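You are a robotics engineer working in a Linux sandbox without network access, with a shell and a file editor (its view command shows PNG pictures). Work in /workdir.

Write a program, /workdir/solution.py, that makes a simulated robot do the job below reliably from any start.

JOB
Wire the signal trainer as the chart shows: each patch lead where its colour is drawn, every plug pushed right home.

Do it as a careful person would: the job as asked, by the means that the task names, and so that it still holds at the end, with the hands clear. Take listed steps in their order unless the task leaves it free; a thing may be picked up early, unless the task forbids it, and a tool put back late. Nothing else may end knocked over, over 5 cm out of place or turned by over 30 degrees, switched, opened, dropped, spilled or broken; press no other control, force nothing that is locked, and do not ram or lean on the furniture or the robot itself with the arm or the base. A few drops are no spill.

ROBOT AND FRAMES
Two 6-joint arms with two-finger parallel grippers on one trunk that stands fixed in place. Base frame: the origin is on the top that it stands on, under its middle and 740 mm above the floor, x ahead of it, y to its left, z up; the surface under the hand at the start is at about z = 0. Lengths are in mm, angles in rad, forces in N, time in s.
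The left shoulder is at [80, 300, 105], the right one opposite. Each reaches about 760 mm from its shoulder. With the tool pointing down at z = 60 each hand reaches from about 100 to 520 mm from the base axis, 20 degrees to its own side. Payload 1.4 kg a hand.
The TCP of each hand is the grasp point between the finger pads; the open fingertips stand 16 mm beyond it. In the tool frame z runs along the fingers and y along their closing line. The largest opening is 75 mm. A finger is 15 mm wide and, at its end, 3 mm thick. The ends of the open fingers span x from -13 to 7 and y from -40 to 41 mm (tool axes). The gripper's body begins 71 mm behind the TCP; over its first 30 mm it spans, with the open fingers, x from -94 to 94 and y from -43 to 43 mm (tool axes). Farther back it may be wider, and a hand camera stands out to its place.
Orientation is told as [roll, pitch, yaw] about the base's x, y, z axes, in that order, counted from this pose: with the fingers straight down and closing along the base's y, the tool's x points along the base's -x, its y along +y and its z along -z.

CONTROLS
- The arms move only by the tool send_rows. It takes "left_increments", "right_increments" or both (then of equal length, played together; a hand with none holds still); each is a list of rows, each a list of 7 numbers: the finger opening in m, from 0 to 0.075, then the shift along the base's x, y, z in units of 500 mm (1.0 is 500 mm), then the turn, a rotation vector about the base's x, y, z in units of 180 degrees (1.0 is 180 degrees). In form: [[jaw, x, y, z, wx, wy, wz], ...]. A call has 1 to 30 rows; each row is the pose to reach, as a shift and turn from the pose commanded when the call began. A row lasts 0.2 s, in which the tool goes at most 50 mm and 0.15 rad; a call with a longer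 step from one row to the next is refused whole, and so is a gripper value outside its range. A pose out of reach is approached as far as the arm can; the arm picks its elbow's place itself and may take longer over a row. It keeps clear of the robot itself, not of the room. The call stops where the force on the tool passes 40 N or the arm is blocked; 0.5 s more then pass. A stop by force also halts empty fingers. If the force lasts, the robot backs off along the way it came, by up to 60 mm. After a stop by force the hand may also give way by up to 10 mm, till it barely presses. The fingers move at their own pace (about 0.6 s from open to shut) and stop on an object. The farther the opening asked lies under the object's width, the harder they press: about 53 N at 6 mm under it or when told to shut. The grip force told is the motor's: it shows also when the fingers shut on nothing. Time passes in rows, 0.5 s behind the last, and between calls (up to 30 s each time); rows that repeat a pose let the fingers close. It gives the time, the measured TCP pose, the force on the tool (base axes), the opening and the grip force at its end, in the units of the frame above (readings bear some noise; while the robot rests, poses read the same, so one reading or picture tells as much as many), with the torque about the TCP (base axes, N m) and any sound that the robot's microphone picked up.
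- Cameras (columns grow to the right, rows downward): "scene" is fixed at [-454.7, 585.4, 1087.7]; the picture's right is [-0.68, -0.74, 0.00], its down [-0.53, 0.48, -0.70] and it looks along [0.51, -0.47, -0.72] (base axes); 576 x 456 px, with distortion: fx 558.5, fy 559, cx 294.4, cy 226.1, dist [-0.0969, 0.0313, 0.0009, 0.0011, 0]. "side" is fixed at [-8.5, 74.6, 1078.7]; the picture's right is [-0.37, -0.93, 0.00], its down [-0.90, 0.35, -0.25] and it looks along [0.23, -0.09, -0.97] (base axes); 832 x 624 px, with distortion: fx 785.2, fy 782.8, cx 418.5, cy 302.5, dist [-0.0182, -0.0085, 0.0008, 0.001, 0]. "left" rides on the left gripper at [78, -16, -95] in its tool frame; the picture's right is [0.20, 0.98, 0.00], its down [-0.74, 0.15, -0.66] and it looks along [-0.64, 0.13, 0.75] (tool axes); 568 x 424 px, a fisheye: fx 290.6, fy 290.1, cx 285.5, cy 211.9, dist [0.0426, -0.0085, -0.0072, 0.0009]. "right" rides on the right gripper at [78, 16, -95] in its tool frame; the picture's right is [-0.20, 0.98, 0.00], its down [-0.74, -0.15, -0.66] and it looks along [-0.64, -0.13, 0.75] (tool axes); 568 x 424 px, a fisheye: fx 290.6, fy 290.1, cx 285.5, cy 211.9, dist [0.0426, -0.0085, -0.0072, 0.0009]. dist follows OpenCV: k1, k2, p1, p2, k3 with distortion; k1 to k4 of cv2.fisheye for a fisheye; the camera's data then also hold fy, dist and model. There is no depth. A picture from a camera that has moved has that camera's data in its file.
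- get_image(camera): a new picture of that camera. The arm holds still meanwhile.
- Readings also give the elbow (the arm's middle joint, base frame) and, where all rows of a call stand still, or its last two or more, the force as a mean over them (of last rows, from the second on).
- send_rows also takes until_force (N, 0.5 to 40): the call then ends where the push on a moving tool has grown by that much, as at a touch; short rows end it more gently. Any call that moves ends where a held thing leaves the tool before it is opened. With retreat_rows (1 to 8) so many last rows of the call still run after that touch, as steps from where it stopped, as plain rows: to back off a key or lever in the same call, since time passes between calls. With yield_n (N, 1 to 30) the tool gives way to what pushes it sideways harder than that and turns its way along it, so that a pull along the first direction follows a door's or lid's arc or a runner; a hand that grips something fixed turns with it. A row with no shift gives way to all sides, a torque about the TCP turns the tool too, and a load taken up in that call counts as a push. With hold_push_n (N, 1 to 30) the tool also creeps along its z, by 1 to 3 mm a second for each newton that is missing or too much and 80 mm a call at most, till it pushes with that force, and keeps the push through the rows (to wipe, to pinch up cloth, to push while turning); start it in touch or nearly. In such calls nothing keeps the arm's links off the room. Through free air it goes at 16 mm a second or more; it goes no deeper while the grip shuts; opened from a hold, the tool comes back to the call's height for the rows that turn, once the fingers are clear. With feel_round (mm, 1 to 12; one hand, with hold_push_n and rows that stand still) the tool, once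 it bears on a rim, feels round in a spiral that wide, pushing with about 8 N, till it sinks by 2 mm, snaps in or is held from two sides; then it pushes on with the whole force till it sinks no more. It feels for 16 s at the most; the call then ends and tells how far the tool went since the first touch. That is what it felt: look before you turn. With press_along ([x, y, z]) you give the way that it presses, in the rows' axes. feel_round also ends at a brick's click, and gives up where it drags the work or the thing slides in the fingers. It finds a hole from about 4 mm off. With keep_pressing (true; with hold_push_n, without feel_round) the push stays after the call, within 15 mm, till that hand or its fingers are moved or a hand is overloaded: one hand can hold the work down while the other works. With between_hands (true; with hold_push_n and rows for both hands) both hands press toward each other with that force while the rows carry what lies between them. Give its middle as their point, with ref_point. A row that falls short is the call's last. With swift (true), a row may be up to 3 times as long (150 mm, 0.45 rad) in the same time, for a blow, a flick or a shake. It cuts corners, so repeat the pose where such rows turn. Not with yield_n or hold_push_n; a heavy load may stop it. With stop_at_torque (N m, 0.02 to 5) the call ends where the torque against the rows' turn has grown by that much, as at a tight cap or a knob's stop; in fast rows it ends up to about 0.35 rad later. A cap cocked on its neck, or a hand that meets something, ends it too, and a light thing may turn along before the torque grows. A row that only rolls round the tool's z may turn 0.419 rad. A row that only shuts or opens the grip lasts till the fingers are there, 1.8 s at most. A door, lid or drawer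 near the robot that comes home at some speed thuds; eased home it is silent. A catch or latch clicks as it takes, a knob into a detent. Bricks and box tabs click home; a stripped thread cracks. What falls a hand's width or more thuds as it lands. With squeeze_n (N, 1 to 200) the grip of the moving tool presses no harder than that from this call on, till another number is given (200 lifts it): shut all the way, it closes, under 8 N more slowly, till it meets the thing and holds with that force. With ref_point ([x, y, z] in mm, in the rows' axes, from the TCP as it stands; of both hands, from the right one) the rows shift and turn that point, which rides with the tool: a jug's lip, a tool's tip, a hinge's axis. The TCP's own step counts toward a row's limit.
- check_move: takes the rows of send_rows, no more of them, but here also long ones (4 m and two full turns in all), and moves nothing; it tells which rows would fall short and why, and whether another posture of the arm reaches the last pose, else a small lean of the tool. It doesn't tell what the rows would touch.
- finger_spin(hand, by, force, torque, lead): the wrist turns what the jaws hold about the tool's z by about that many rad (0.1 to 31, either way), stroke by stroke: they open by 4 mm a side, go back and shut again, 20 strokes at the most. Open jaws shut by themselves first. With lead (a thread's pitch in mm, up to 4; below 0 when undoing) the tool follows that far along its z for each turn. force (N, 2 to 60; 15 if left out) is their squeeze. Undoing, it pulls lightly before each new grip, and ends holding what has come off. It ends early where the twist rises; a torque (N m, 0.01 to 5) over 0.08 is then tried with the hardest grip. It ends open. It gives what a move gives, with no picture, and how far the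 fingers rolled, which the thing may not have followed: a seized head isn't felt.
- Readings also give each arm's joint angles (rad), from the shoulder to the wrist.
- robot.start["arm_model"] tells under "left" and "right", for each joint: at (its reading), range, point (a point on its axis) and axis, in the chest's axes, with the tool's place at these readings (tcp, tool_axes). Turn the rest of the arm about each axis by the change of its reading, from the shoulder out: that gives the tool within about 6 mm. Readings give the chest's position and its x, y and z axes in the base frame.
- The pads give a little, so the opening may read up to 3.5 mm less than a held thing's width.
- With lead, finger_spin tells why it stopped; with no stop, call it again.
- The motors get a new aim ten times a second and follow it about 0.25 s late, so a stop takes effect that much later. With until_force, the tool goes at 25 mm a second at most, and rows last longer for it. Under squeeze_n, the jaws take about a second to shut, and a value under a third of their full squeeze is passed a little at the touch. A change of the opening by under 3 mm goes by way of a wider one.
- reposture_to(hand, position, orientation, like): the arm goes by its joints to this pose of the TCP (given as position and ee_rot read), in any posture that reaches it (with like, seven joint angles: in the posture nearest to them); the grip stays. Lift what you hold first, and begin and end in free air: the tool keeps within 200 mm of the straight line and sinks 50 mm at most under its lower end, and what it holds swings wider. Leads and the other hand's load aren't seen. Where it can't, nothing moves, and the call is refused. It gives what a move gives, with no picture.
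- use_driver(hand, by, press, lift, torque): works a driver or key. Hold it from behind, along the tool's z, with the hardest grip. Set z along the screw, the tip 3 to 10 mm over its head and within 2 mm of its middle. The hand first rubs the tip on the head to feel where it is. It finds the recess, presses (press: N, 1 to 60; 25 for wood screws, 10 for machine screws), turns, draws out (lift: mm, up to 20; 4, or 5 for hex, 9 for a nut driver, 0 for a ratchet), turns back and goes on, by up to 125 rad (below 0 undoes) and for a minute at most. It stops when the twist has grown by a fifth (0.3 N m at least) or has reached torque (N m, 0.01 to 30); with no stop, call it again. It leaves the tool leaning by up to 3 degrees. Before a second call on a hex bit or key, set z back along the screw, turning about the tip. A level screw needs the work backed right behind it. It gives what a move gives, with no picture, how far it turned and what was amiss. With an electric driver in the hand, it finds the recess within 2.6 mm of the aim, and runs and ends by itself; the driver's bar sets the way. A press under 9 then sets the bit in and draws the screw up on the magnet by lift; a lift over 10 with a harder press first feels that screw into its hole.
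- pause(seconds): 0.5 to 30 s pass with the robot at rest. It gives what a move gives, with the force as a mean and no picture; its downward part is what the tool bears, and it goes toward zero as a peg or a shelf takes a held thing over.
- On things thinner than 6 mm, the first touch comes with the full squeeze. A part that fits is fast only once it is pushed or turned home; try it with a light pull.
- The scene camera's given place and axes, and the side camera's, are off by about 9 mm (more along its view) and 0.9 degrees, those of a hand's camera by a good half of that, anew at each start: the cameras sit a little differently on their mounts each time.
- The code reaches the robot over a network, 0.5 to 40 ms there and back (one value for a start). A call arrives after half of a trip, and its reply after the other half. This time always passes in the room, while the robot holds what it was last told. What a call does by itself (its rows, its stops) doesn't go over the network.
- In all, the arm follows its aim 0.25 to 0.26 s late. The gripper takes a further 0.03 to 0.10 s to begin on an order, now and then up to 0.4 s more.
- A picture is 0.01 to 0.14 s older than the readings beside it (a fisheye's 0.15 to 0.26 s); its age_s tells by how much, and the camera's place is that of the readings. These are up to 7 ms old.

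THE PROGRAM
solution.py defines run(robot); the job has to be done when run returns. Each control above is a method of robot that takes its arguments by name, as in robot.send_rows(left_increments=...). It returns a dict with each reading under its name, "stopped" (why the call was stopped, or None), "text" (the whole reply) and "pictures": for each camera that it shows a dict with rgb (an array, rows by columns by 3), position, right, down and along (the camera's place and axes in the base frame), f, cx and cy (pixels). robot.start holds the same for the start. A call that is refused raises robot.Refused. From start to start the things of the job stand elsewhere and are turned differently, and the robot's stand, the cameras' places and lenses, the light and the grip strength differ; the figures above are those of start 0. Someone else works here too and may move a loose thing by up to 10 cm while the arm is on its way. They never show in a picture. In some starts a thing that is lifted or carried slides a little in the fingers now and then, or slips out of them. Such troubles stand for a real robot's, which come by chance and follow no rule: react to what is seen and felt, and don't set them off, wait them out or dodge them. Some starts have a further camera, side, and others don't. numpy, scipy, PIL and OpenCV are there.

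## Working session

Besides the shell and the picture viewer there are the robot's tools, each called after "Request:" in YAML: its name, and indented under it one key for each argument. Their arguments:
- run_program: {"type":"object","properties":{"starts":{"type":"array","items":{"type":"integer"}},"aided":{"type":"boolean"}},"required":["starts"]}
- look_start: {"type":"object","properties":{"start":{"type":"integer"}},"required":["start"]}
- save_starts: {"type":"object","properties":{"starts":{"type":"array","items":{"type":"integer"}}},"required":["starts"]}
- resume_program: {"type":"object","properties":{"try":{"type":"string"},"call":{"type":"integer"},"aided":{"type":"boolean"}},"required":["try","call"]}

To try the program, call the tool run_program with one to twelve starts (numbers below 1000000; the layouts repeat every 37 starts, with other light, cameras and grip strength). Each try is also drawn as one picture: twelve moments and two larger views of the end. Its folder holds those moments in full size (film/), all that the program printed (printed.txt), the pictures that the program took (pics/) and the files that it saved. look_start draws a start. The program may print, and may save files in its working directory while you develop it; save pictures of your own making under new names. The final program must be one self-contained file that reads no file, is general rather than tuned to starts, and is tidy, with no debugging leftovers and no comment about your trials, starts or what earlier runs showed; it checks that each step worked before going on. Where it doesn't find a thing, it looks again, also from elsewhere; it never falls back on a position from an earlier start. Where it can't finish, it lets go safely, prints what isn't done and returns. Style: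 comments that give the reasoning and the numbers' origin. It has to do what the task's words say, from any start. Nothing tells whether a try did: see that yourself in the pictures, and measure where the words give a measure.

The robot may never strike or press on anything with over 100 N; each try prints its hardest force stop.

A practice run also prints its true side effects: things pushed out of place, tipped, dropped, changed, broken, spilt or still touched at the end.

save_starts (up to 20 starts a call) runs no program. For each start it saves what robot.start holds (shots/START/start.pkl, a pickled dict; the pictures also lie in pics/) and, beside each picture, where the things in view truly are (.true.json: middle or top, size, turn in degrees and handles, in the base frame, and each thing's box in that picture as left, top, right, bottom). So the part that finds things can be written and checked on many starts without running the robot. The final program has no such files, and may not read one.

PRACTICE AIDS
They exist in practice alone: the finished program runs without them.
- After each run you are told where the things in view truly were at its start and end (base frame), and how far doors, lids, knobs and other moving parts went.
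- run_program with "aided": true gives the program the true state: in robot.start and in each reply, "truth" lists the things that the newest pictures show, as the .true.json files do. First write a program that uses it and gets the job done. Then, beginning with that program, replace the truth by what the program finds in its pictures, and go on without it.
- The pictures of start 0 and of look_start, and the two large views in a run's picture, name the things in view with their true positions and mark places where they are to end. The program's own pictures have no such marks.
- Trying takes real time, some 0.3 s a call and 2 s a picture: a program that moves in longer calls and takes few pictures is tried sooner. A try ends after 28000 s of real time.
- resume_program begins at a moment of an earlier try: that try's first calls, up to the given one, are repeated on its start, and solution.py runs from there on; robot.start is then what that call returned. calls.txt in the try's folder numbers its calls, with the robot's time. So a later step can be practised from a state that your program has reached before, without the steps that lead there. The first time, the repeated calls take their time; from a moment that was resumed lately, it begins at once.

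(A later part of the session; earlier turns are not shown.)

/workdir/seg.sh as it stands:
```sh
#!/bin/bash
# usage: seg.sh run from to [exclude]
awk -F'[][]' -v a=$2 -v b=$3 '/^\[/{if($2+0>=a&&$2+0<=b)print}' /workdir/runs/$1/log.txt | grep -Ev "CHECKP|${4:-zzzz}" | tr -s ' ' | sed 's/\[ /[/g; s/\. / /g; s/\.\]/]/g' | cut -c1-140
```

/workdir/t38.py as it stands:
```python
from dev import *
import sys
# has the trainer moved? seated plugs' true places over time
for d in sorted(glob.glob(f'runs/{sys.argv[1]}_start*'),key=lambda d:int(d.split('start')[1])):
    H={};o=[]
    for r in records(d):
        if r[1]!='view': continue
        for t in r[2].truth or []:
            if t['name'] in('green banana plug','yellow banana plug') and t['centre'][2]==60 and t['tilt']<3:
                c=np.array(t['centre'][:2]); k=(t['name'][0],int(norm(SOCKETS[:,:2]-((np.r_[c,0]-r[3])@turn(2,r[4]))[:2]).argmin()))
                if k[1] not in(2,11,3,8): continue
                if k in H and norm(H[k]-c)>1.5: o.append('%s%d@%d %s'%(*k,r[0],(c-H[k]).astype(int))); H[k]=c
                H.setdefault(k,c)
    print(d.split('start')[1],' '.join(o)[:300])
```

Request:
run_program:
  starts: [38,41,43,50,56,60,76,77,83,85,95,98]
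  aided: true

```text
start 38: the program ran to its end; ended at 1980 s after 1260 calls; force stops 0; side effects: none; picture: runs/045_start38/film.png
truly, at the start (base frame, mm): red patch lead middle [233.0, 291.0, 3.0]; red banana plug middle [213.0, 189.0, 6.0], turned -96.0 degrees; red banana plug middle [253.0, 189.0, 6.0], turned -98.0 degrees; green patch lead middle [181.0, -274.0, 3.0]; green banana plug middle [213.0, -176.0, 6.0], turned -110.0 degrees; green banana plug middle [248.0, -196.0, 6.0], turned -119.0 degrees; yellow patch lead middle [321.0, 248.0, 3.0]; yellow banana plug middle [301.0, 147.0, 6.0], turned -75.0 degrees; yellow banana plug middle [341.0, 147.0, 6.0], turned -93.0 degrees; white patch lead middle [303.0, -342.0, 3.0]; white banana plug middle [290.0, -240.0, 6.0], turned -84.0 degrees; white banana plug middle [330.0, -242.0, 6.0], turned -93.0 degrees; blue patch lead middle [408.0, 271.0, 3.0]; blue banana plug middle [389.0, 169.0, 6.0], turned -93.0 degrees; blue banana plug middle [429.0, 169.0, 6.0], turned -85.0 degrees; black patch lead middle [475.0, -384.0, 3.0]
truly, at the end (base frame, mm): red patch lead middle [354.0, 6.0, 76.0]; red banana plug middle [350.0, -34.0, 60.0], turned -154.0 degrees; red banana plug middle [418.0, 70.0, 60.0], turned 148.0 degrees; green patch lead middle [356.0, -19.0, 86.0]; green banana plug middle [417.0, -1.0, 60.0], turned -92.0 degrees; green banana plug middle [350.0, -72.0, 61.0], turned 4.0 degrees; yellow patch lead middle [348.0, -12.0, 94.0]; yellow banana plug middle [417.0, -35.0, 60.0], turned 7.0 degrees; yellow banana plug middle [351.0, 61.0, 60.0], turned -178.0 degrees; white patch lead middle [412.0, -101.0, 92.0]; white banana plug middle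 [350.0, -129.0, 60.0], turned -77.0 degrees; white banana plug middle [417.0, -105.0, 60.0], turned 169.0 degrees; blue patch lead middle [407.0, -59.0, 96.0]; blue banana plug middle [350.0, 23.0, 60.0], turned 119.0 degrees; blue banana plug middle [417.0, -140.0, 60.0], turned 26.0 degrees; black patch lead middle [363.0, -123.0, 90.0]
All leads are plugged in as the chart shows.

start 41: the program ran to its end; ended at 2559 s after 1782 calls; force stops 0; side effects: none; picture: runs/045_start41/film.png
truly, at the start (base frame, mm): red patch lead middle [109.0, -56.0, 3.0]; red banana plug middle [105.0, -159.0, 6.0], turned -87.0 degrees; red banana plug middle [144.0, -153.0, 6.0], turned -89.0 degrees; green patch lead middle [137.0, -552.0, 3.0]; green banana plug middle [78.0, -468.0, 6.0], turned -56.0 degrees; green banana plug middle [114.0, -452.0, 6.0], turned -65.0 degrees; yellow patch lead middle [318.0, 46.0, 3.0]; yellow banana plug middle [277.0, -49.0, 6.0], turned -87.0 degrees; yellow banana plug middle [316.0, -58.0, 6.0], turned -106.0 degrees; white patch lead middle [329.0, -615.0, 3.0]; white banana plug middle [265.0, -534.0, 6.0], turned -54.0 degrees; white banana plug middle [301.0, -516.0, 6.0], turned -63.0 degrees; blue patch lead middle [418.0, 31.0, 3.0]; blue banana plug middle [364.0, -57.0, 6.0], turned -113.0 degrees; blue banana plug middle [402.0, -71.0, 6.0], turned -105.0 degrees; black patch lead middle [401.0, -637.0, 3.0]
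truly, at the end (base frame, mm): red patch lead middle [298.0, -232.0, 88.0]; red banana plug middle [314.0, -179.0, 60.0], turned -156.0 degrees; red banana plug middle [247.0, -283.0, 60.0], turned -22.0 degrees; green patch lead middle [301.0, -258.0, 79.0]; green banana plug middle [314.0, -249.0, 60.0], turned 15.0 degrees; green banana plug middle [247.0, -321.0, 60.0], turned 152.0 degrees; yellow patch lead middle [314.0, -203.0, 85.0]; yellow banana plug middle [247.0, -188.0, 60.0], turned 15.0 degrees; yellow banana plug middle [314.0, -284.0, 60.0], turned -169.0 degrees; white patch lead middle [285.0, -377.0, 76.0]; white banana plug middle [315.0, -354.0, 60.0], turned 74.0 degrees; white banana plug middle [248.0, -378.0, 60.0], turned 94.0 degrees; blue patch lead middle [280.0, -325.0, 98.0]; blue banana plug middle [247.0, -226.0, 60.0], turned 69.0 degrees; blue banana plug middle [315.0, -389.0, 60.0], turned -5.0 degrees; black patch lead middle [275.0, -399.0, 91.0]
All leads are plugged in as the chart shows.

start 43: the program ran to its end; ended at 1582 s after 998 calls; force stops 0; side effects: none; picture: runs/045_start43/film.png
truly, at the start (base frame, mm): red patch lead middle [262.0, 274.0, 3.0]; red banana plug middle [219.0, 179.0, 6.0], turned -113.0 degrees; red banana plug middle [258.0, 171.0, 6.0], turned -118.0 degrees; green patch lead middle [152.0, -238.0, 3.0]; green banana plug middle [133.0, -136.0, 6.0], turned -81.0 degrees; green banana plug middle [173.0, -137.0, 6.0], turned -90.0 degrees; yellow patch lead middle [319.0, 282.0, 4.0]; yellow banana plug middle [324.0, 179.0, 6.0], turned -170.0 degrees; yellow banana plug middle [363.0, 188.0, 6.0], turned -157.0 degrees; white patch lead middle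 [356.0, -402.0, 3.0]; white banana plug middle [341.0, -300.0, 6.0], turned -83.0 degrees; white banana plug middle [381.0, -302.0, 6.0], turned -93.0 degrees; blue patch lead middle [411.0, 299.0, 3.0]; blue banana plug middle [398.0, 197.0, 6.0], turned -89.0 degrees; blue banana plug middle [438.0, 200.0, 6.0], turned -81.0 degrees; black patch lead middle [437.0, -354.0, 3.0]
truly, at the end (base frame, mm): red patch lead middle [305.0, 3.0, 80.0]; red banana plug middle [290.0, -37.0, 60.0], turned -166.0 degrees; red banana plug middle [364.0, 61.0, 60.0], turned 142.0 degrees; green patch lead middle [362.0, -78.0, 85.0]; green banana plug middle [359.0, -9.0, 60.0], turned 43.0 degrees; green banana plug middle [287.0, -75.0, 60.0], turned 9.0 degrees; yellow patch lead middle [313.0, -24.0, 75.0]; yellow banana plug middle [296.0, 58.0, 60.0], turned 175.0 degrees; yellow banana plug middle [357.0, -43.0, 60.0], turned 78.0 degrees; white patch lead middle [289.0, -84.0, 120.0]; white banana plug middle [352.0, -113.0, 60.0], turned 62.0 degrees; white banana plug middle [283.0, -132.0, 60.0], turned -11.0 degrees; blue patch lead middle [349.0, -64.0, 105.0]; blue banana plug middle [294.0, 20.0, 60.0], turned 110.0 degrees; blue banana plug middle [349.0, -148.0, 60.0], turned 41.0 degrees; black patch lead middle [287.0, -128.0, 82.0]
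All leads are plugged in as the chart shows.

start 50: the program ran to its end; ended at 1537 s after 994 calls; force stops 0; side effects: none; picture: runs/045_start50/film.png
truly, at the start (base frame, mm): red patch lead middle [187.0, -144.0, 3.0]; red banana plug middle [165.0, -245.0, 6.0], turned -97.0 degrees; red banana plug middle [205.0, -246.0, 6.0], turned -99.0 degrees; green patch lead middle [285.0, -712.0, 3.0]; green banana plug middle [229.0, -625.0, 6.0], turned -59.0 degrees; green banana plug middle [266.0, -610.0, 6.0], turned -68.0 degrees; yellow patch lead middle [400.0, -66.0, 4.0]; yellow banana plug middle [373.0, -167.0, 6.0], turned -44.0 degrees; yellow banana plug middle [413.0, -167.0, 6.0], turned 79.0 degrees; white patch lead middle [421.0, -719.0, 3.0]; white banana plug middle [371.0, -629.0, 6.0], turned -63.0 degrees; white banana plug middle [409.0, -617.0, 6.0], turned -72.0 degrees; blue patch lead middle [453.0, -66.0, 4.0]; blue banana plug middle [453.0, -167.0, 6.0], turned 14.0 degrees; blue banana plug middle [492.0, -164.0, 6.0], turned -60.0 degrees; black patch lead middle [495.0, -727.0, 3.0]
truly, at the end (base frame, mm): red patch lead middle [400.0, -337.0, 98.0]; red banana plug middle [389.0, -280.0, 60.0], turned 9.0 degrees; red banana plug middle [320.0, -382.0, 60.0], turned -52.0 degrees; green patch lead middle [392.0, -385.0, 76.0]; green banana plug middle [388.0, -350.0, 60.0], turned -13.0 degrees; green banana plug middle [319.0, -420.0, 60.0], turned 149.0 degrees; yellow patch lead middle [373.0, -315.0, 81.0]; yellow banana plug middle [322.0, -287.0, 60.0], turned -61.0 degrees; yellow banana plug middle [387.0, -385.0, 60.0], turned -168.0 degrees; white patch lead middle [349.0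, -445.0, 154.0]; white banana plug middle [317.0, -477.0, 60.0], turned 6.0 degrees; white banana plug middle [385.0, -455.0, 60.0], turned 104.0 degrees; blue patch lead middle [356.0, -379.0, 100.0]; blue banana plug middle [384.0, -490.0, 60.0], turned -36.0 degrees; blue banana plug middle [321.0, -325.0, 60.0], turned 53.0 degrees; black patch lead middle [375.0, -473.0, 90.0]
All leads are plugged in as the chart shows.

start 56: the program ran to its end; ended at 1641 s after 1082 calls; force stops 1, the hardest at 40 N; side effects: none; picture: runs/045_start56/film.png
truly, at the start (base frame, mm): red patch lead middle [115.0, -81.0, 3.0]; red banana plug middle [89.0, -181.0, 6.0], turned -99.0 degrees; red banana plug middle [129.0, -183.0, 6.0], turned -101.0 degrees; green patch lead middle [71.0, -556.0, 3.0]; green banana plug middle [93.0, -455.0, 6.0], turned -104.0 degrees; green banana plug middle [130.0, -471.0, 6.0], turned -113.0 degrees; yellow patch lead middle [281.0, -25.0, 3.0]; yellow banana plug middle [287.0, -129.0, 6.0], turned -60.0 degrees; yellow banana plug middle [326.0, -119.0, 6.0], turned -79.0 degrees; white patch lead middle [248.0, -678.0, 3.0]; white banana plug middle [261.0, -575.0, 6.0], turned -99.0 degrees; white banana plug middle [299.0, -588.0, 6.0], turned -108.0 degrees; blue patch lead middle [389.0, -14.0, 3.0]; blue banana plug middle [369.0, -116.0, 6.0], turned -93.0 degrees; blue banana plug middle [409.0, -116.0, 6.0], turned -85.0 degrees; black patch lead middle [401.0, -543.0, 3.0]
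truly, at the end (base frame, mm): red patch lead middle [304.0, -323.0, 83.0]; red banana plug middle [298.0, -242.0, 60.0], turned 12.0 degrees; red banana plug middle [231.0, -346.0, 60.0], turned -145.0 degrees; green patch lead middle [269.0, -318.0, 89.0]; green banana plug middle [298.0, -312.0, 60.0], turned -16.0 degrees; green banana plug middle [231.0, -384.0, 60.0], turned 137.0 degrees; yellow patch lead middle [293.0, -274.0, 83.0]; yellow banana plug middle [231.0, -251.0, 60.0], turned -55.0 degrees; yellow banana plug middle [298.0, -347.0, 60.0], turned -151.0 degrees; white patch lead middle [245.0, -476.0, 85.0]; white banana plug middle [231.0, -441.0, 60.0], turned 107.0 degrees; white banana plug middle [298.0, -417.0, 60.0], turned -26.0 degrees; blue patch lead middle [290.0, -351.0, 106.0]; blue banana plug middle [231.0, -289.0, 60.0], turned 59.0 degrees; blue banana plug middle [298.0, -452.0, 60.0], turned -84.0 degrees; black patch lead middle [251.0, -511.0, 67.0]
All leads are plugged in as the chart shows.

start 60: the program ran to its end; ended at 1777 s after 1122 calls; force stops 0; side effects: none; picture: runs/045_start60/film.png
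truly, at the start (base frame, mm): red patch lead middle [154.0, 212.0, 3.0]; red banana plug middle [178.0, 111.0, 6.0], turned -71.0 degrees; red banana plug middle [215.0, 128.0, 6.0], turned -73.0 degrees; green patch lead middle [202.0, -370.0, 3.0]; green banana plug middle [243.0, -274.0, 6.0], turned -115.0 degrees; green banana plug middle [276.0, -297.0, 6.0], turned -124.0 degrees; yellow patch lead middle [298.0, 281.0, 3.0]; yellow banana plug middle [324.0, 181.0, 6.0], turned -49.0 degrees; yellow banana plug middle [360.0, 198.0, 6.0], turned -68.0 degrees; white patch lead middle [376.0, -394.0, 3.0]; white banana plug middle [343.0, -296.0, 6.0], turned -73.0 degrees; white banana plug middle [383.0, -291.0, 6.0], turned -82.0 degrees; blue patch lead middle [431.0, 240.0, 3.0]; blue banana plug middle [415.0, 138.0, 6.0], turned -91.0 degrees; blue banana plug middle [455.0, 140.0, 6.0], turned -82.0 degrees; black patch lead middle [437.0, -354.0, 3.0]
truly, at the end (base frame, mm): red patch lead middle [280.0, 35.0, 74.0]; red banana plug middle [288.0, -44.0, 60.0], turned 82.0 degrees; red banana plug middle [352.0, 61.0, 60.0], turned 142.0 degrees; green patch lead middle [282.0, -16.0, 85.0]; green banana plug middle [289.0, -81.0, 60.0], turned -10.0 degrees; green banana plug middle [354.0, -9.0, 60.0], turned -38.0 degrees; yellow patch lead middle [301.0, -34.0, 86.0]; yellow banana plug middle [286.0, 51.0, 60.0], turned -173.0 degrees; yellow banana plug middle [355.0, -44.0, 60.0], turned 89.0 degrees; white patch lead middle [345.0, -133.0, 76.0]; white banana plug middle [290.0, -139.0, 60.0], turned -163.0 degrees; white banana plug middle [356.0, -113.0, 60.0], turned -139.0 degrees; blue patch lead middle [316.0, -88.0, 96.0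]; blue banana plug middle [287.0, 13.0, 60.0], turned 113.0 degrees; blue banana plug middle [357.0, -149.0, 60.0], turned 46.0 degrees; black patch lead middle [293.0, -139.0, 78.0]
All leads are plugged in as the chart shows.

start 76: the program ran to its end; ended at 1465 s after 971 calls; force stops 0; side effects: none; picture: runs/045_start76/film.png
truly, at the start (base frame, mm): red patch lead middle [204.0, 151.0, 3.0]; red banana plug middle [164.0, 56.0, 6.0], turned -108.0 degrees; red banana plug middle [203.0, 48.0, 6.0], turned -110.0 degrees; green patch lead middle [171.0, -345.0, 3.0]; green banana plug middle [161.0, -242.0, 6.0], turned -86.0 degrees; green banana plug middle [201.0, -246.0, 6.0], turned -95.0 degrees; yellow patch lead middle [348.0, 257.0, 3.0]; yellow banana plug middle [338.0, 154.0, 6.0], turned -69.0 degrees; yellow banana plug middle [378.0, 158.0, 6.0], turned -88.0 degrees; white patch lead middle [332.0, -385.0, 3.0]; white banana plug middle [309.0, -284.0, 6.0], turned -79.0 degrees; white banana plug middle [349.0, -284.0, 6.0], turned -88.0 degrees; blue patch lead middle [420.0, 293.0, 3.0]; blue banana plug middle [409.0, 190.0, 6.0], turned -88.0 degrees; blue banana plug middle [449.0, 194.0, 6.0], turned -80.0 degrees; black patch lead middle [447.0, -393.0, 3.0]
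truly, at the end (base frame, mm): red patch lead middle [356.0, 58.0, 80.0]; red banana plug middle [379.0, 84.0, 60.0], turned -33.0 degrees; red banana plug middle [328.0, -28.0, 60.0], turned 166.0 degrees; green patch lead middle [345.0, -12.0, 88.0]; green banana plug middle [389.0, 15.0, 60.0], turned -76.0 degrees; green banana plug middle [333.0, -65.0, 60.0], turned 15.0 degrees; yellow patch lead middle [319.0, -9.0, 99.0]; yellow banana plug middle [314.0, 66.0, 60.0], turned -158.0 degrees; yellow banana plug middle [394.0, -20.0, 60.0], turned -157.0 degrees; white patch lead middle [370.0, -98.0, 141.0]; white banana plug middle [404.0, -89.0, 60.0], turned 1.0 degrees; white banana plug middle [341.0, -122.0, 60.0], turned 73.0 degrees; blue patch lead middle [398.0, -53.0, 115.0]; blue banana plug middle [320.0, 29.0, 60.0], turned 130.0 degrees; blue banana plug middle [409.0, -124.0, 60.0], turned 47.0 degrees; black patch lead middle [366.0, -114.0, 83.0]
All leads are plugged in as the chart shows.

start 77: the program ran to its end; ended at 2538 s after 1864 calls; force stops 0; side effects: none; picture: runs/045_start77/film.png
truly, at the start (base frame, mm): red patch lead middle [169.0, -90.0, 3.0]; red banana plug middle [130.0, -186.0, 6.0], turned -107.0 degrees; red banana plug middle [169.0, -194.0, 6.0], turned -109.0 degrees; green patch lead middle [144.0, -611.0, 3.0]; green banana plug middle [88.0, -524.0, 6.0], turned -59.0 degrees; yellow patch lead middle [287.0, -18.0, 3.0]; yellow banana plug middle [257.0, -117.0, 6.0], turned -80.0 degrees; yellow banana plug middle [297.0, -121.0, 6.0], turned -99.0 degrees; white patch lead middle [263.0, -662.0, 3.0]; white banana plug middle [257.0, -558.0, 6.0], turned -89.0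 degrees; white banana plug middle [297.0, -564.0, 6.0], turned -98.0 degrees; blue patch lead middle [368.0, -24.0, 3.0]; blue banana plug middle [338.0, -123.0, 6.0], turned -99.0 degrees; blue banana plug middle [378.0, -127.0, 6.0], turned -91.0 degrees; black patch lead middle [424.0, -678.0, 3.0]; black banana plug middle [400.0, -578.0, 6.0], turned -78.0 degrees
truly, at the end (base frame, mm): red patch lead middle [372.0, -320.0, 84.0]; red banana plug middle [304.0, -351.0, 60.0], turned -143.0 degrees; red banana plug middle [363.0, -243.0, 60.0], turned 11.0 degrees; green patch lead middle [366.0, -336.0, 76.0]; green banana plug middle [368.0, -313.0, 60.0], turned 1.0 degrees; green banana plug middle [307.0, -389.0, 60.0], turned 156.0 degrees; yellow patch lead middle [353.0, -344.0, 85.0]; yellow banana plug middle [371.0, -347.0, 60.0], turned -84.0 degrees; yellow banana plug middle [297.0, -256.0, 60.0], turned -48.0 degrees; white patch lead middle [338.0, -273.0, 88.0]; white banana plug middle [285.0, -355.0, 58.0], turned -169.0 degrees; white banana plug middle [392.0, -371.0, 63.0], turned 74.0 degrees; blue patch lead middle [323.0, -381.0, 93.0]; blue banana plug middle [300.0, -294.0, 60.0], turned 68.0 degrees; blue banana plug middle [378.0, -452.0, 60.0], turned -5.0 degrees; black patch lead middle [385.0, -482.0, 130.0]
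truly, parts that move: white spares box right front ear turns from 90 (shut) to 0 (open) degrees: -0 at the start, -0 to -0 on the way, -0 at the end

start 83: the program ran to its end; ended at 1597 s after 1047 calls; force stops 0; side effects: none; picture: runs/045_start83/film.png
truly, at the start (base frame, mm): red patch lead middle [272.0, -25.0, 3.0]; red banana plug middle [270.0, -128.0, 6.0], turned -85.0 degrees; red banana plug middle [310.0, -121.0, 6.0], turned -87.0 degrees; green patch lead middle [206.0, -569.0, 3.0]; green banana plug middle [184.0, -468.0, 6.0], turned -79.0 degrees; green banana plug middle [224.0, -467.0, 6.0], turned -88.0 degrees; yellow patch lead middle [384.0, -29.0, 3.0]; yellow banana plug middle [362.0, -131.0, 6.0], turned -76.0 degrees; yellow banana plug middle [402.0, -132.0, 6.0], turned -95.0 degrees; white patch lead middle [302.0, -635.0, 3.0]; white banana plug middle [308.0, -532.0, 6.0], turned -95.0 degrees; white banana plug middle [347.0, -542.0, 6.0], turned -104.0 degrees; blue patch lead middle [563.0, -22.0, 3.0]; blue banana plug middle [501.0, -104.0, 6.0], turned -119.0 degrees; blue banana plug middle [536.0, -122.0, 6.0], turned -111.0 degrees; black patch lead middle [487.0, -679.0, 3.0]
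truly, at the end (base frame, mm): red patch lead middle [420.0, -263.0, 77.0]; red banana plug middle [403.0, -330.0, 60.0], turned 74.0 degrees; red banana plug middle [471.0, -227.0, 60.0], turned 14.0 degrees; green patch lead middle [468.0, -358.0, 68.0]; green banana plug middle [471.0, -297.0, 60.0], turned 177.0 degrees; green banana plug middle [403.0, -368.0, 60.0], turned 150.0 degrees; yellow patch lead middle [469.0, -304.0, 86.0]; yellow banana plug middle [470.0, -332.0, 60.0], turned -82.0 degrees; yellow banana plug middle [404.0, -235.0, 60.0], turned -60.0 degrees; white patch lead middle [480.0, -422.0, 77.0]; white banana plug middle [470.0, -402.0, 60.0], turned -75.0 degrees; white banana plug middle [403.0, -425.0, 60.0], turned 122.0 degrees; blue patch lead middle [414.0, -379.0, 71.0]; blue banana plug middle [404.0, -273.0, 60.0], turned -62.0 degrees; blue banana plug middle [470.0, -437.0, 60.0], turned -28.0 degrees; black patch lead middle [464.0, -499.0, 77.0]
All leads are plugged in as the chart shows.

start 85: the program ran to its end; ended at 1675 s after 1085 calls; force stops 0; side effects: none; picture: runs/045_start85/film.png
truly, at the start (base frame, mm): red patch lead middle [324.0, -46.0, 3.0]; red banana plug middle [301.0, -147.0, 6.0], turned -97.0 degrees; red banana plug middle [341.0, -148.0, 6.0], turned -99.0 degrees; green patch lead middle [341.0, -675.0, 3.0]; green banana plug middle [288.0, -586.0, 6.0], turned -61.0 degrees; green banana plug middle [325.0, -573.0, 6.0], turned -70.0 degrees; yellow patch lead middle [430.0, -6.0, 3.0]; yellow banana plug middle [383.0, -98.0, 6.0], turned -90.0 degrees; yellow banana plug middle [421.0, -109.0, 6.0], turned -109.0 degrees; white patch lead middle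 [425.0, -657.0, 4.0]; white banana plug middle [391.0, -557.0, 6.0], turned -106.0 degrees; white banana plug middle [428.0, -557.0, 6.0], turned 133.0 degrees; blue patch lead middle [490.0, -73.0, 3.0]; blue banana plug middle [463.0, -173.0, 6.0], turned -97.0 degrees; blue banana plug middle [503.0, -176.0, 6.0], turned -89.0 degrees; black patch lead middle [474.0, -671.0, 4.0]
truly, at the end (base frame, mm): red patch lead middle [387.0, -294.0, 83.0]; red banana plug middle [316.0, -326.0, 60.0], turned -139.0 degrees; red banana plug middle [374.0, -218.0, 60.0], turned 18.0 degrees; green patch lead middle [386.0, -318.0, 76.0]; green banana plug middle [380.0, -287.0, 60.0], turned 2.0 degrees; green banana plug middle [319.0, -364.0, 60.0], turned 160.0 degrees; yellow patch lead middle [373.0, -256.0, 77.0]; yellow banana plug middle [308.0, -232.0, 60.0], turned -83.0 degrees; yellow banana plug middle [383.0, -322.0, 60.0], turned -158.0 degrees; white patch lead middle [312.0, -408.0, 91.0]; white banana plug middle [324.0, -421.0, 60.0], turned -112.0 degrees; white banana plug middle [389.0, -392.0, 60.0], turned -61.0 degrees; blue patch lead middle [390.0, -325.0, 93.0]; blue banana plug middle [311.0, -270.0, 60.0], turned 62.0 degrees; blue banana plug middle [392.0, -427.0, 60.0], turned 167.0 degrees; black patch lead middle [324.0, -455.0, 84.0]
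All leads are plugged in as the chart shows.

start 95: the program ran to its end; ended at 2512 s after 1592 calls; force stops 0; side effects: none; picture: runs/045_start95/film.png
truly, at the start (base frame, mm): red patch lead middle [170.0, 234.0, 3.0]; red banana plug middle [97.0, 161.0, 6.0], turned -130.0 degrees; red banana plug middle [130.0, 139.0, 6.0], turned -132.0 degrees; green patch lead middle [186.0, -322.0, 3.0]; green banana plug middle [144.0, -227.0, 6.0], turned -68.0 degrees; green banana plug middle [183.0, -219.0, 6.0], turned -77.0 degrees; yellow patch lead middle [273.0, 334.0, 3.0]; yellow banana plug middle [266.0, 231.0, 6.0], turned -67.0 degrees; yellow banana plug middle [306.0, 236.0, 6.0], turned -86.0 degrees; white patch lead middle [337.0, -338.0, 3.0]; white banana plug middle [292.0, -241.0, 6.0], turned -79.0 degrees; white banana plug middle [330.0, -239.0, 6.0], turned 80.0 degrees; blue patch lead middle [354.0, 338.0, 3.0]; blue banana plug middle [387.0, 240.0, 6.0], turned -64.0 degrees; blue banana plug middle [421.0, 260.0, 6.0], turned -56.0 degrees; black patch lead middle [383.0, -304.0, 4.0]
truly, at the end (base frame, mm): red patch lead middle [238.0, 89.0, 79.0]; red banana plug middle [267.0, 17.0, 61.0], turned 88.0 degrees; red banana plug middle [310.0, 133.0, 60.0], turned 150.0 degrees; green patch lead middle [276.0, 43.0, 88.0]; green banana plug middle [325.0, 65.0, 60.0], turned -100.0 degrees; green banana plug middle [275.0, -20.0, 60.0], turned 22.0 degrees; yellow patch lead middle [269.0, 40.0, 120.0]; yellow banana plug middle [247.0, 110.0, 60.0], turned 141.0 degrees; yellow banana plug middle [333.0, 30.0, 60.0], turned -150.0 degrees; white patch lead middle [219.0, -100.0, 66.0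]; white banana plug middle [288.0, -75.0, 60.0], turned 94.0 degrees; white banana plug middle [262.0, -186.0, 7.0], turned -129.0 degrees; blue patch lead middle [326.0, 22.0, 87.0]; blue banana plug middle [255.0, 73.0, 60.0], turned 119.0 degrees; blue banana plug middle [355.0, -72.0, 60.0], turned -106.0 degrees; black patch lead middle [278.0, -123.0, 84.0]

start 98: the program ran to its end; ended at 1693 s after 1162 calls; force stops 2, the hardest at 40 N; side effects: none; picture: runs/045_start98/film.png
truly, at the start (base frame, mm): red patch lead middle [100.0, -99.0, 3.0]; red banana plug middle [142.0, -194.0, 6.0], turned -61.0 degrees; red banana plug middle [175.0, -171.0, 6.0], turned -63.0 degrees; green patch lead middle [136.0, -548.0, 3.0]; green banana plug middle [118.0, -446.0, 6.0], turned -81.0 degrees; green banana plug middle [158.0, -447.0, 6.0], turned -90.0 degrees; yellow patch lead middle [326.0, 24.0, 3.0]; yellow banana plug middle [289.0, -72.0, 6.0], turned -85.0 degrees; yellow banana plug middle [328.0, -79.0, 6.0], turned -103.0 degrees; white patch lead middle [342.0, -599.0, 4.0]; white banana plug middle [285.0, -513.0, 6.0], turned 47.0 degrees; white banana plug middle [324.0, -496.0, 6.0], turned -4.0 degrees; blue patch lead middle [384.0, 8.0, 3.0]; blue banana plug middle [370.0, -94.0, 6.0], turned -90.0 degrees; blue banana plug middle [410.0, -92.0, 6.0], turned -82.0 degrees; black patch lead middle [358.0, -630.0, 4.0]
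truly, at the end (base frame, mm): red patch lead middle [372.0, -229.0, 118.0]; red banana plug middle [351.0, -163.0, 60.0], turned -73.0 degrees; red banana plug middle [287.0, -268.0, 60.0], turned 15.0 degrees; green patch lead middle [346.0, -268.0, 78.0]; green banana plug middle [353.0, -232.0, 60.0], turned 16.0 degrees; green banana plug middle [288.0, -306.0, 60.0], turned 154.0 degrees; yellow patch lead middle [319.0, -206.0, 90.0]; yellow banana plug middle [285.0, -173.0, 60.0], turned 34.0 degrees; yellow banana plug middle [354.0, -268.0, 60.0], turned 113.0 degrees; white patch lead middle [315.0, -380.0, 93.0]; white banana plug middle [290.0, -363.0, 60.0], turned -75.0 degrees; white banana plug middle [356.0, -337.0, 60.0], turned -100.0 degrees; blue patch lead middle [305.0, -306.0, 91.0]; blue banana plug middle [286.0, -211.0, 60.0], turned 63.0 degrees; blue banana plug middle [357.0, -372.0, 60.0], turned 5.0 degrees; black patch lead middle [326.0, -434.0, 112.0]
All leads are plugged in as the chart shows.
```

```bash
cd /workdir; python3 sm.py 045 77 95 41 38 | cut -c1-2600
```

```text
38: gre11R@51.✓ gre2R@115..✓ red0L@193.✓ red10L@250✓ yel8L@299✓ MV@429 yel3L@446✓ blu9L@512.✓ blu6R@582✓ bla7R@643.✓ bla13R@712✓ whi12R@772✓ MV@830 !missed !noget REHANG white EXAM@881 POP... st. !turned whi12L@996 !taut whi12R@1073✓ MV@1135 MV@1145 whi5R@1164✓ EXAM@1255 DONE 12 t 1972.7
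41: gre11R@32✓ gre2R@78.✓ PROUD green 2 POP st.✓ PROUD green 2 POP st✓ yel8R@189✓ yel3R@237.✓ red10R@301.✓ MV@359 red0R@378✓ blu9R@433.✓ MV@487 blu6R@503✓ bla7R@561✓ MV@612 bla13R@629.. st.. st. st.✓ PROUD black 13 POP !nogo EXAM@832 bla13R@839 !grip bla13R@886 !grip REHANG black EXAM@944 POP SNAG@964 !? bla13R@993✓ bla7R@1045 !grip bla7R@1073 !slip bla7R@1127.✓ whi12R@1197✓ whi5R@1255 SNAG@1282 !heldup SNAG@1290 whi5R@1317 !down whi5R@1344 SNAG@1372 !heldup REHANG white EXAM@1407 POP✓ whi5R@1468 !slip whi5R@1504 SNAG@1526 !heldup whi5R@1548... st... st✓ EXAM@1779 DONE 12 t 2553.3
77: gre11R@28✓ gre2R@75✓ yel8R@124✓ yel3R@168✓ red0R@221✓ red10R@266✓ blu9R@317✓ blu6R@366✓ bla7R@422✓ bla13R@462✓ whi12R@514✓ whi5R@558 !nowall MV@605 whi5R@619 POP SNAG@644 !heldup !lost REHANG white EXAM@766 !lost !lost SNAG@1005+0 !lost !lost !lost !lost !lost !lost !lost !lost !lost !lost !lost CAP 10
95: gre11R@54.✓ gre2R@111✓ red0L@173.✓ red10L@228 !grip red10L@274✓ yel8L@328✓ yel3L@386.✓ blu9L@449.✓ PROUD blue 9 POP st✓ blu6L@518✓ bla7R@577✓ bla13R@627... st.... st !turned bla13R@757 MV@767 bla13R@783..✓ PROUD black 13 POP st✓ MV@904 whi12R@921 SNAG@937 !heldup MV@960 whi12R@974.✓ MV@1075 whi5L@1118... !? whi5L@1254. st.... st.... st.... st !nogo whi5R@1502 !grip REHANG white EXAM@1545 POP✓ CAP 11
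{'missed': 1, 'noget': 1, 'turned': 2, 'taut': 1, 'nogo': 2, 'grip': 5, '?': 2, 'slip': 2, 'heldup': 5, 'down': 1, 'nowall': 1, 'lost': 14}
```

```bash
cd /workdir && python3 sm.py 045 43 50 56 60 76 83 85 98 | cut -c1-1500; python3 t38.py 2>&1 | tail -15
```

```text
43: gre11R@49.✓ gre2R@103... st.✓ red0L@205✓ red10L@252.. st. st. st✓ yel8L@409✓ yel3L@453✓ blu9L@505... st.✓ blu6R@614..✓ bla7R@683✓ bla13R@732.✓ whi5R@809✓ whi12R@862✓ EXAM@992 DONE 12 t 1573.2
50: gre11R@26✓ gre2R@76.✓ yel8R@132✓ MV@180 yel3R@195... st. st.✓ PROUD yellow 3 POP st✓ red10R@348✓ red0R@396✓ blu9R@447✓ blu6R@495✓ MV@560 bla7R@579✓ bla13R@625.✓ whi5R@686✓ whi12R@741... st.... st. !turned whi12R@899✓ EXAM@993 DONE 12 t 1535.6
56: gre11R@30.✓ gre2R@85✓ yel8R@134✓ yel3R@189✓ red0R@245... st.... st.... st !nogo red0R@407✓ red10R@458 !grip red10R@516 FORCE@546✓ blu9R@605✓ blu6R@656.✓ bla7R@716✓ bla13R@764.✓ whi12R@822... st..✓ whi5R@928 !grip whi5R@962 whi5R@966✓ EXAM@1080 DONE 12 t 1637.4
60: gre11R@52.✓ gre2R@111✓ red0L@169✓ red10L@215.✓ yel8L@275. st✓ yel3L@354✓ blu9L@405✓ blu6R@470.✓ bla7R@537.✓ bla13R@599..✓ whi12R@668✓ MV@725 whi5R@739... st.... st.... st !nogo whi5R@951 !grip whi5R@990✓ EXAM@1117 DONE 12 t 1771.3
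76: gre11R@49✓ gre2R@111✓ red10L@166.✓ red0L@232..✓ yel8L@312✓ yel3L@354✓ blu9L@409✓ blu6R@481 !taut blu6R@537.✓ bla7R@604✓ bla13R@653✓ whi12R@703✓ whi5R@748. !? whi5R@828.✓ EXAM@967 DONE 12 t 1460.5
83: gre11R@27✓ gre2R@76✓ yel8R@134✓ yel3R@182... st..✓ red0R@295✓ red10R@339✓ blu9R@390✓ blu6R@441... st✓ bla7R@533✓ MV@596 bla13R@612✓ whi12R@659✓ whi5R@705✓ EXAM@817 RESEAT 11 POP st✓ RESEAT 9 POP st✓ EXAM@913 WRING blue 9 righ RESEAT 11 POP st✓ WRING red 10 righ RESEAT 9 POP st.✓ PROUD blue 9 POP st✓ EXAM@1045 DONE 12 t 1594.6
85: gre11R@28✓ gre2R@78✓ yel8R@129✓ yel3R@177✓ red0R@226.✓ PROUD red 0 POP st.✓ PROUD red 0 POP st✓ red10R@322✓ blu9R@372✓ blu6R@420✓ bla7R@474✓ bla13R@521✓ whi12R@569 whi12R@577 !grip MV@605 whi12R@623... st.... st✓ whi5R@758 !noturn whi5R@822✓ EXAM@913 RESEAT 0 POP st.✓ PROUD red 0 POP st.✓ PROUD red 0 POP st✓ EXAM@1001 WRING yellow 8 ri RESEAT 0 POP st.✓ PROUD red 0 POP st✓ EXAM@1082 DONE 12 t 1671.7
98: gre11R@29✓ gre2R@88✓ yel8R@141✓ yel3R@193 !turned MV@282 yel3R@299 !grip yel3R@344. FORCE@386 FORCE@398✓ PROUD yellow 3 POP st✓ red10R@449✓ red0R@496✓ blu9R@541✓ MV@584 blu6R@600✓ bla7R@655✓ bla13R@705.✓ whi12R@764✓ !lost REHANG white EXAM@910 POP✓ whi5R@966 !noturn whi5R@1029.✓ EXAM@1159 DONE 12 t 1687.3
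{'turned': 2, 'nogo': 2, 'grip': 5, 'taut': 1, '?': 1, 'noturn': 2, 'lost': 1}
Traceback (most recent call last):
  File "/workdir/t38.py", line 4, in <module>
    for d in sorted(glob.glob(f'runs/{sys.argv[1]}_start*'),key=lambda d:int(d.split('start')[1])):
                                      ~~~~~~~~^^^
IndexError: list index out of range
```

```bash
cd /workdir && python3 t38.py 045 2>&1 | tail -15; ./seg.sh 045_start77 556 800 "rises|way |sight" | cut -c1-220 | head -150
```

```text
38 
41 
43 
50 
56 
60 
76 
77 g2@661 [ 0 -8] g11@661 [  4 -10] y3@661 [ 2 -6] y8@661 [ -1 -10]
83 
85 
95 
98 
[558] plugs white q0.79! [-61 -186 7] 33 q0.46 [-50 -177 7] -125 d3 r6
[558] plans right P 0.4/1.2 right M 0.0/1.2
[558] == PLAN white 5 right cost 0.0 1.2 slant -50.02 at [-61.3 -185.6 7.2] open 28.0 roll 0.0
[562] down [0.2 -0.8 11.3] [-1.6 -0.8 3.7]
[563] down [-0.4 0.4 0.9] [-2.8 -2.6 10 ]
[566] gripped [0 -0.4 1.1] 11.8 5.8
[568] taken [-2.8 -0 14.8] -50 truth [-3.6 -0.6 15.1] -34
[574] pivot 2 1.0 short 13.29 2.38 11.8 5.9
[575] pivot 4 3.0 short -22.59 5.52 11.8 5.6
[576] pivot 6 0.0 short -1.8 4.88 11.8 5.6
[577] pivot 7 0.0 short -1.63 4.9 11.8 5.6
[578] pivot 8 0.0 short -1.22 5.39 11.8 5.7
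[579] pivoted at [-138.4 -126 87 ] wound, spare [-139.2 131 ]
[580] held [8.5 0 12.5] 22 -> [-1.9 -0 12 ] -71 sc 3 far 19@-71 w 11.8 truth [0.2 3.7 13.2] -44
[580] SETBACK no wall is in reach to turn the plug against
[582] outside
[594] trainer [-0.1 0.1 -0.1] [0]
[598] plugs white q0.80! [-64 -186 6] -144
[598] plans
[603] plugs white q0.77 [-65 -185 8] -143 q0.43 [38 -139 6] 30 q0.43 [-12 -156 8] 27 d-6 r-14 q0.38 [-74 -193 7] 54 d0 r-5 q0.37 [1 -160 7] 
[603] plans right M 12.0/21.9
[605] plugs white q0.64! [-65 -184 9] -143 q0.42 [-33 -159 8] -151 d-7 r-2
[605] plans
[605] == MOVE white right cost 0.51 2.96 at [-64.6 -184.3 8.9] to [-86 -243.8 6 ] open 28 along -7.62
[607] over it [0.5 -1.2 -1.6] q 0.74 of 0.64
[608] down [-2.2 0.6 11.3] [1.5 0.5 3.2]
[609] down [-0.3 -0.1 1.5] [-4.7 2.4 8.3]
[612] got 11.3 23.8
[617] plans right P 2.2/7.6 right M 0.1/5.6
[619] plugs white q0.81! [-84 -237 7] -126 q0.38 [-177 -28 7] -59 d-3 r-9
[619] plans right P 3.8/7.0
[619] == PLAN white 5 right cost 3.81 7.01 slant 80.1 at [-83.8 -237.3 6.8] open 28.0 roll 9.95
[623] over it [2.5 2.2 -0.5] q 0.78 of 0.81
[624] down [-7.1 0.4 8.8] [0.5 -0.9 3.8]
[625] down [-4 -0.2 1.8] [2.5 -2.6 9.6]
[628] gripped [-1.9 -2.1 2.1] 11.8 4.3
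[630] taken [5.8 -0 12.3] 80 truth [5.8 0.3 16 ] 78
[634] pivot 2 1.0 short 3.58 0.34 12.0 4.8
[635] pivot 4 1.72 short 0.7 -0.5 12.0 5.0
[636] pivot 6 1.86 short -6.67 3.26 12.0 4.8
[637] pivot 7 0.52 short -4.27 5.94 12.0 5.2
[638] pivot 8 0.0 short -2.74 8.36 12.0 5.9
[639] pivoted at [-85.2 -147.1 87.4] wound, spare [159.8 121.8]
[640] held [-1.3 0 20.2] 16 -> [-1.3 0 20.2] 16 sc -10 far 5@-5 w 11.8 truth [-7.7 -2.2 20.6] 17
[641] heard pop
[644] == SNAG 2 4 [89 158 149 67 114 45] tcp [-154 -122 151] F [2.6 -3.8 3 ]
[646] outside
[647] SETBACK the right arm was held up on its way
[649] outside
[661] trainer [3.7 -8.2 2.2] []
[664] trainer [3.6 -8.8 2.1] [1]
[670] plugs white
[673] plugs white
[678] plugs white
[683] plugs white
[690] plugs white q0.42 [64 147 7] -9
[694] plugs white
[702] plugs white q0.42 [-17 -157 7] 13 q0.37 [23 -155 8] 157 d-5 r9
[705] plugs white q0.36 [53 -175 9] -33 d14 r-2
[711] plugs white
[718] plugs white q0.45 [-156 74 8] 81 d0 r32
[722] plugs white q0.43 [-84 -170 7] -141
[728] plugs white q0.71 [-16 130 59] 28 d11 r-3
[728] plans right M 18.2/21.9
[734] plugs white q0.46 [71 149 7] -14 q0.71 [-86 21 59] -82 d6 r-13 q0.37 [51 151 8] -177 d10 r-1
[734] plans
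[738] plugs white q0.46 [-37 -176 6] -57 q0.45 [1 173 8] 40 d3 r14
[738] SETBACK no loose white plug was found
[740] outside
[745] trainer [-0.4 -0.2 0.1] [0]
[745] == REHANG white
[766] == EXAMINED 6 {5: (0, [4.5], 'y77'), 12: (0, [5.25, 4.0], 'g68')}
[772] plugs white
[775] plugs white
[779] plugs white
[786] plugs white
[789] plugs white
[796] plugs white
```

View /workdir/runs/045_start77/film.png

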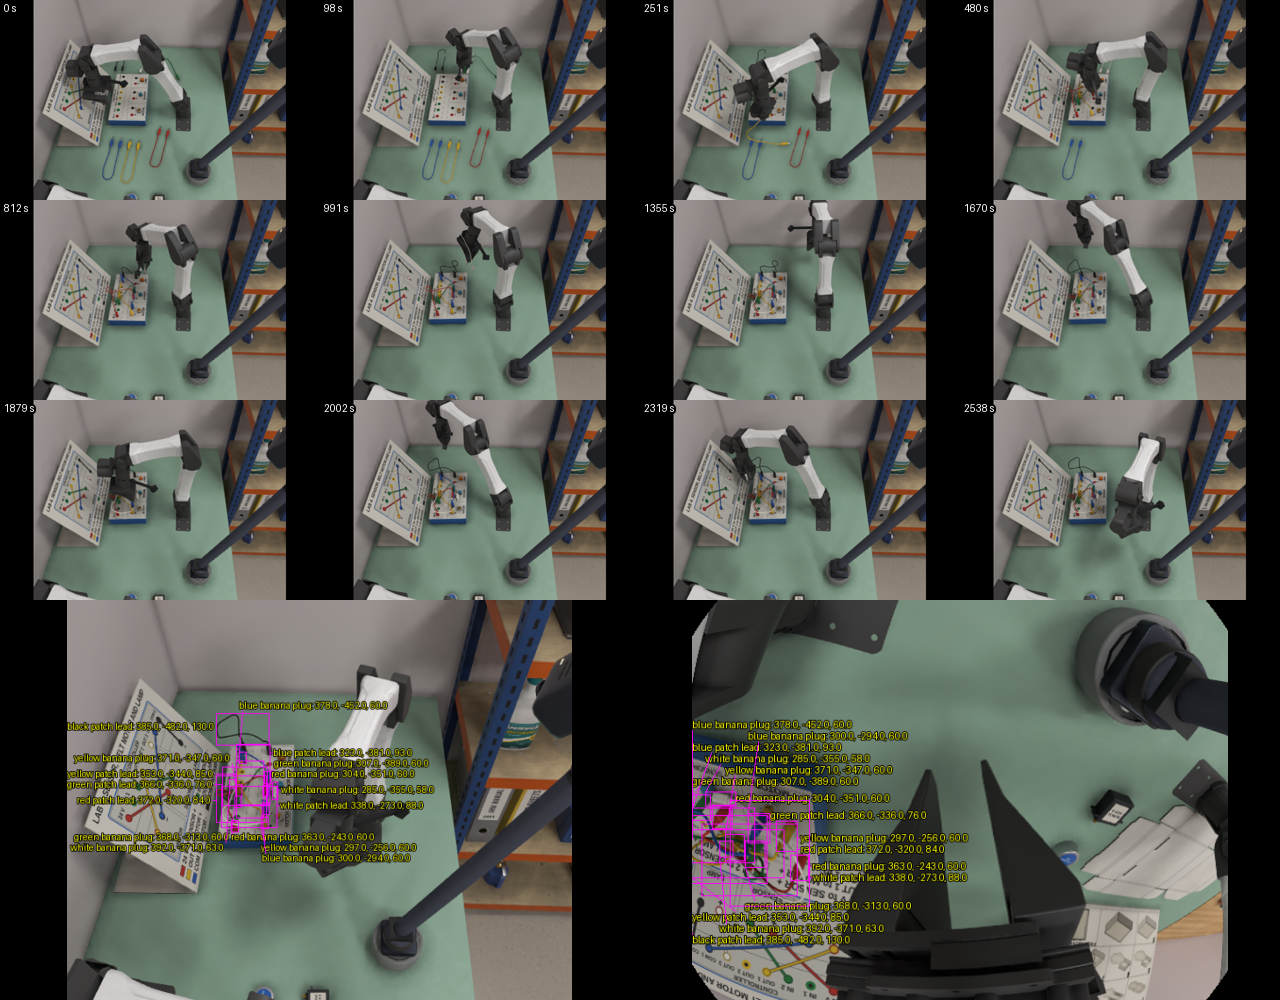

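```bash
cd /workdir && ./seg.sh 045_start77 630 665 "zzzz" | cut -c1-220 | head -40; ls runs/045_start77/pics | sed -n '1,400p' | awk -F_ '$1>=630 && $1<=670' | grep png | tr '\n' ' '; cat po.py; cat pw.py
```

```text
[630] taken [5.8 -0 12.3] 80 truth [5.8 0.3 16 ] 78
[630] travel right way 0 0 to [-85.2 -182.1 59.8]
[634] pivot 2 1.0 short 3.58 0.34 12.0 4.8
[635] pivot 4 1.72 short 0.7 -0.5 12.0 5.0
[636] pivot 6 1.86 short -6.67 3.26 12.0 4.8
[637] pivot 7 0.52 short -4.27 5.94 12.0 5.2
[638] pivot 8 0.0 short -2.74 8.36 12.0 5.9
[639] pivoted at [-85.2 -147.1 87.4] wound, spare [159.8 121.8]
[640] held [-1.3 0 20.2] 16 -> [-1.3 0 20.2] 16 sc -10 far 5@-5 w 11.8 truth [-7.7 -2.2 20.6] 17
[640] travel right way 135 0 to [-163.8 -94.5 73.9]
[641] heard pop
[644] == SNAG 2 4 [89 158 149 67 114 45] tcp [-154 -122 151] F [2.6 -3.8 3 ]
[646] outside
[647] SETBACK the right arm was held up on its way
[649] outside
[650] travel right way 0 0 to [-74.7 -230.7 54.3]
[655] travel right way 165 0 to [-64.1 -0.3 170.3]
[661] trainer [3.7 -8.2 2.2] []
[661] travel right way 0 0 to [-48.8 18.5 170.3]
[664] trainer [3.6 -8.8 2.1] [1]
[664] travel right way 165 0 to [-136.2 -220.4 141.9]
from dev import *
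import sys,re
# usage: po.py run cols start:call ...  the outside pictures (side, scene) taken next after a call, about the hand
ims=[];L=[]
for a in sys.argv[3:]:
    s,n=a.split(':'); d=f'runs/{sys.argv[1]}_start{s}'
    calls=[int(m.group(1)) for m in re.finditer(r'\[(\d+)\] outside',open(d+'/log.txt').read())]
    k=[i for i,c in enumerate(calls) if c>=int(n)][0]
    r=[r for r in records(d) if r[1]=='view' and r[0]<=calls[k]][-1]
    for cam in('side','scene'):
        F=sorted(glob.glob(f'{d}/pics/*_{cam}.png'),key=lambda f:int(f.split('/')[-1].split('_')[0]))[1:]
        if not F: continue
        j=json.load(open(F[k][:-3]+'json')); j['rgb']=cv2.imread(F[k]); v=View(j); R=150 if cam=='side' else 100
        ims.append(cv2.resize(crop(v,v.project(r[2].t*[1,1,.6]),1,R)[0],(350,350),interpolation=cv2.INTER_CUBIC)); L.append(f'{s}:{calls[k]}')
mont(ims,int(sys.argv[2]),'v/a.png',1,labels=L)
from dev import *
import sys
# usage: pw.py run cols start:call,call  : raw crop and box of the held plug
ims=[];L=[]
for a in sys.argv[3:]:
    s,ns=a.split(':'); d=f'runs/{sys.argv[1]}_start{s}'; R=records(d)
    for n in map(int,ns.split(',')):
        v=unslim([r for r in R if r[1]=='view' and r[0]==n][0][2]); g=[r for r in R if r[1]=='held' and r[0]==n][0][4]
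        lens=v.at(*v.arm.camera()); m,A=held_plug(g); im,o=crop(lens,lens.project(m+A[:,0]*12),3,48)
        im=np.clip((im-40.)*1.4,0,255).astype(np.uint8)
        for p in [(TIP,0,0),(13,6,6),(13,-6,6),(13,6,-6),(13,-6,-6)]: cv2.circle(im,tuple(np.round((lens.project(m+A@np.array(p,float))-o+.5)*3-.5).astype(int).tolist()),2,(255,0,255),-1)
        ims.append(im[...,::-1].copy()); L.append(f'{s}:{n}')
mont(ims,int(sys.argv[2]),'v/a.png',1,labels=L)
```

```bash
cd /workdir && python3 po.py 045 4 77:581 77:645 77:648 77:739; cp v/a.png v/b.png; cat t72.py; python3 t72.py 045 77 4 "(-80,-150,40)" 556 665 16
```

```text
from dev import *
import sys
run,s,cols=sys.argv[1],sys.argv[2],int(sys.argv[3]); P=np.array(eval(sys.argv[4]),float); a,b=int(sys.argv[5]),int(sys.argv[6]); N=int(sys.argv[7])
ims=[];L=[]
for r in records(f'runs/{run}_start{s}'):
    if r[1]=='view' and a<=r[0]<=b:
        v=unslim(r[2]); w=P@turn(2,r[4]).T+r[3]; uv=v.project(w)
        if sample(v.sight,uv[None])[0]>.5:
            d=norm(v.t-w); R=int(np.clip(290*60/d,30,110))
            ims.append((d,r[0],cv2.resize(crop(v,uv,1,R)[0],(280,280),interpolation=cv2.INTER_CUBIC)[...,::-1]))
ims=sorted(sorted(ims,key=lambda x:x[0])[:N],key=lambda x:x[1])
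mont([i[2] for i in ims],cols,'v/a.png',1,labels=[str(i[1]) for i in ims])
```

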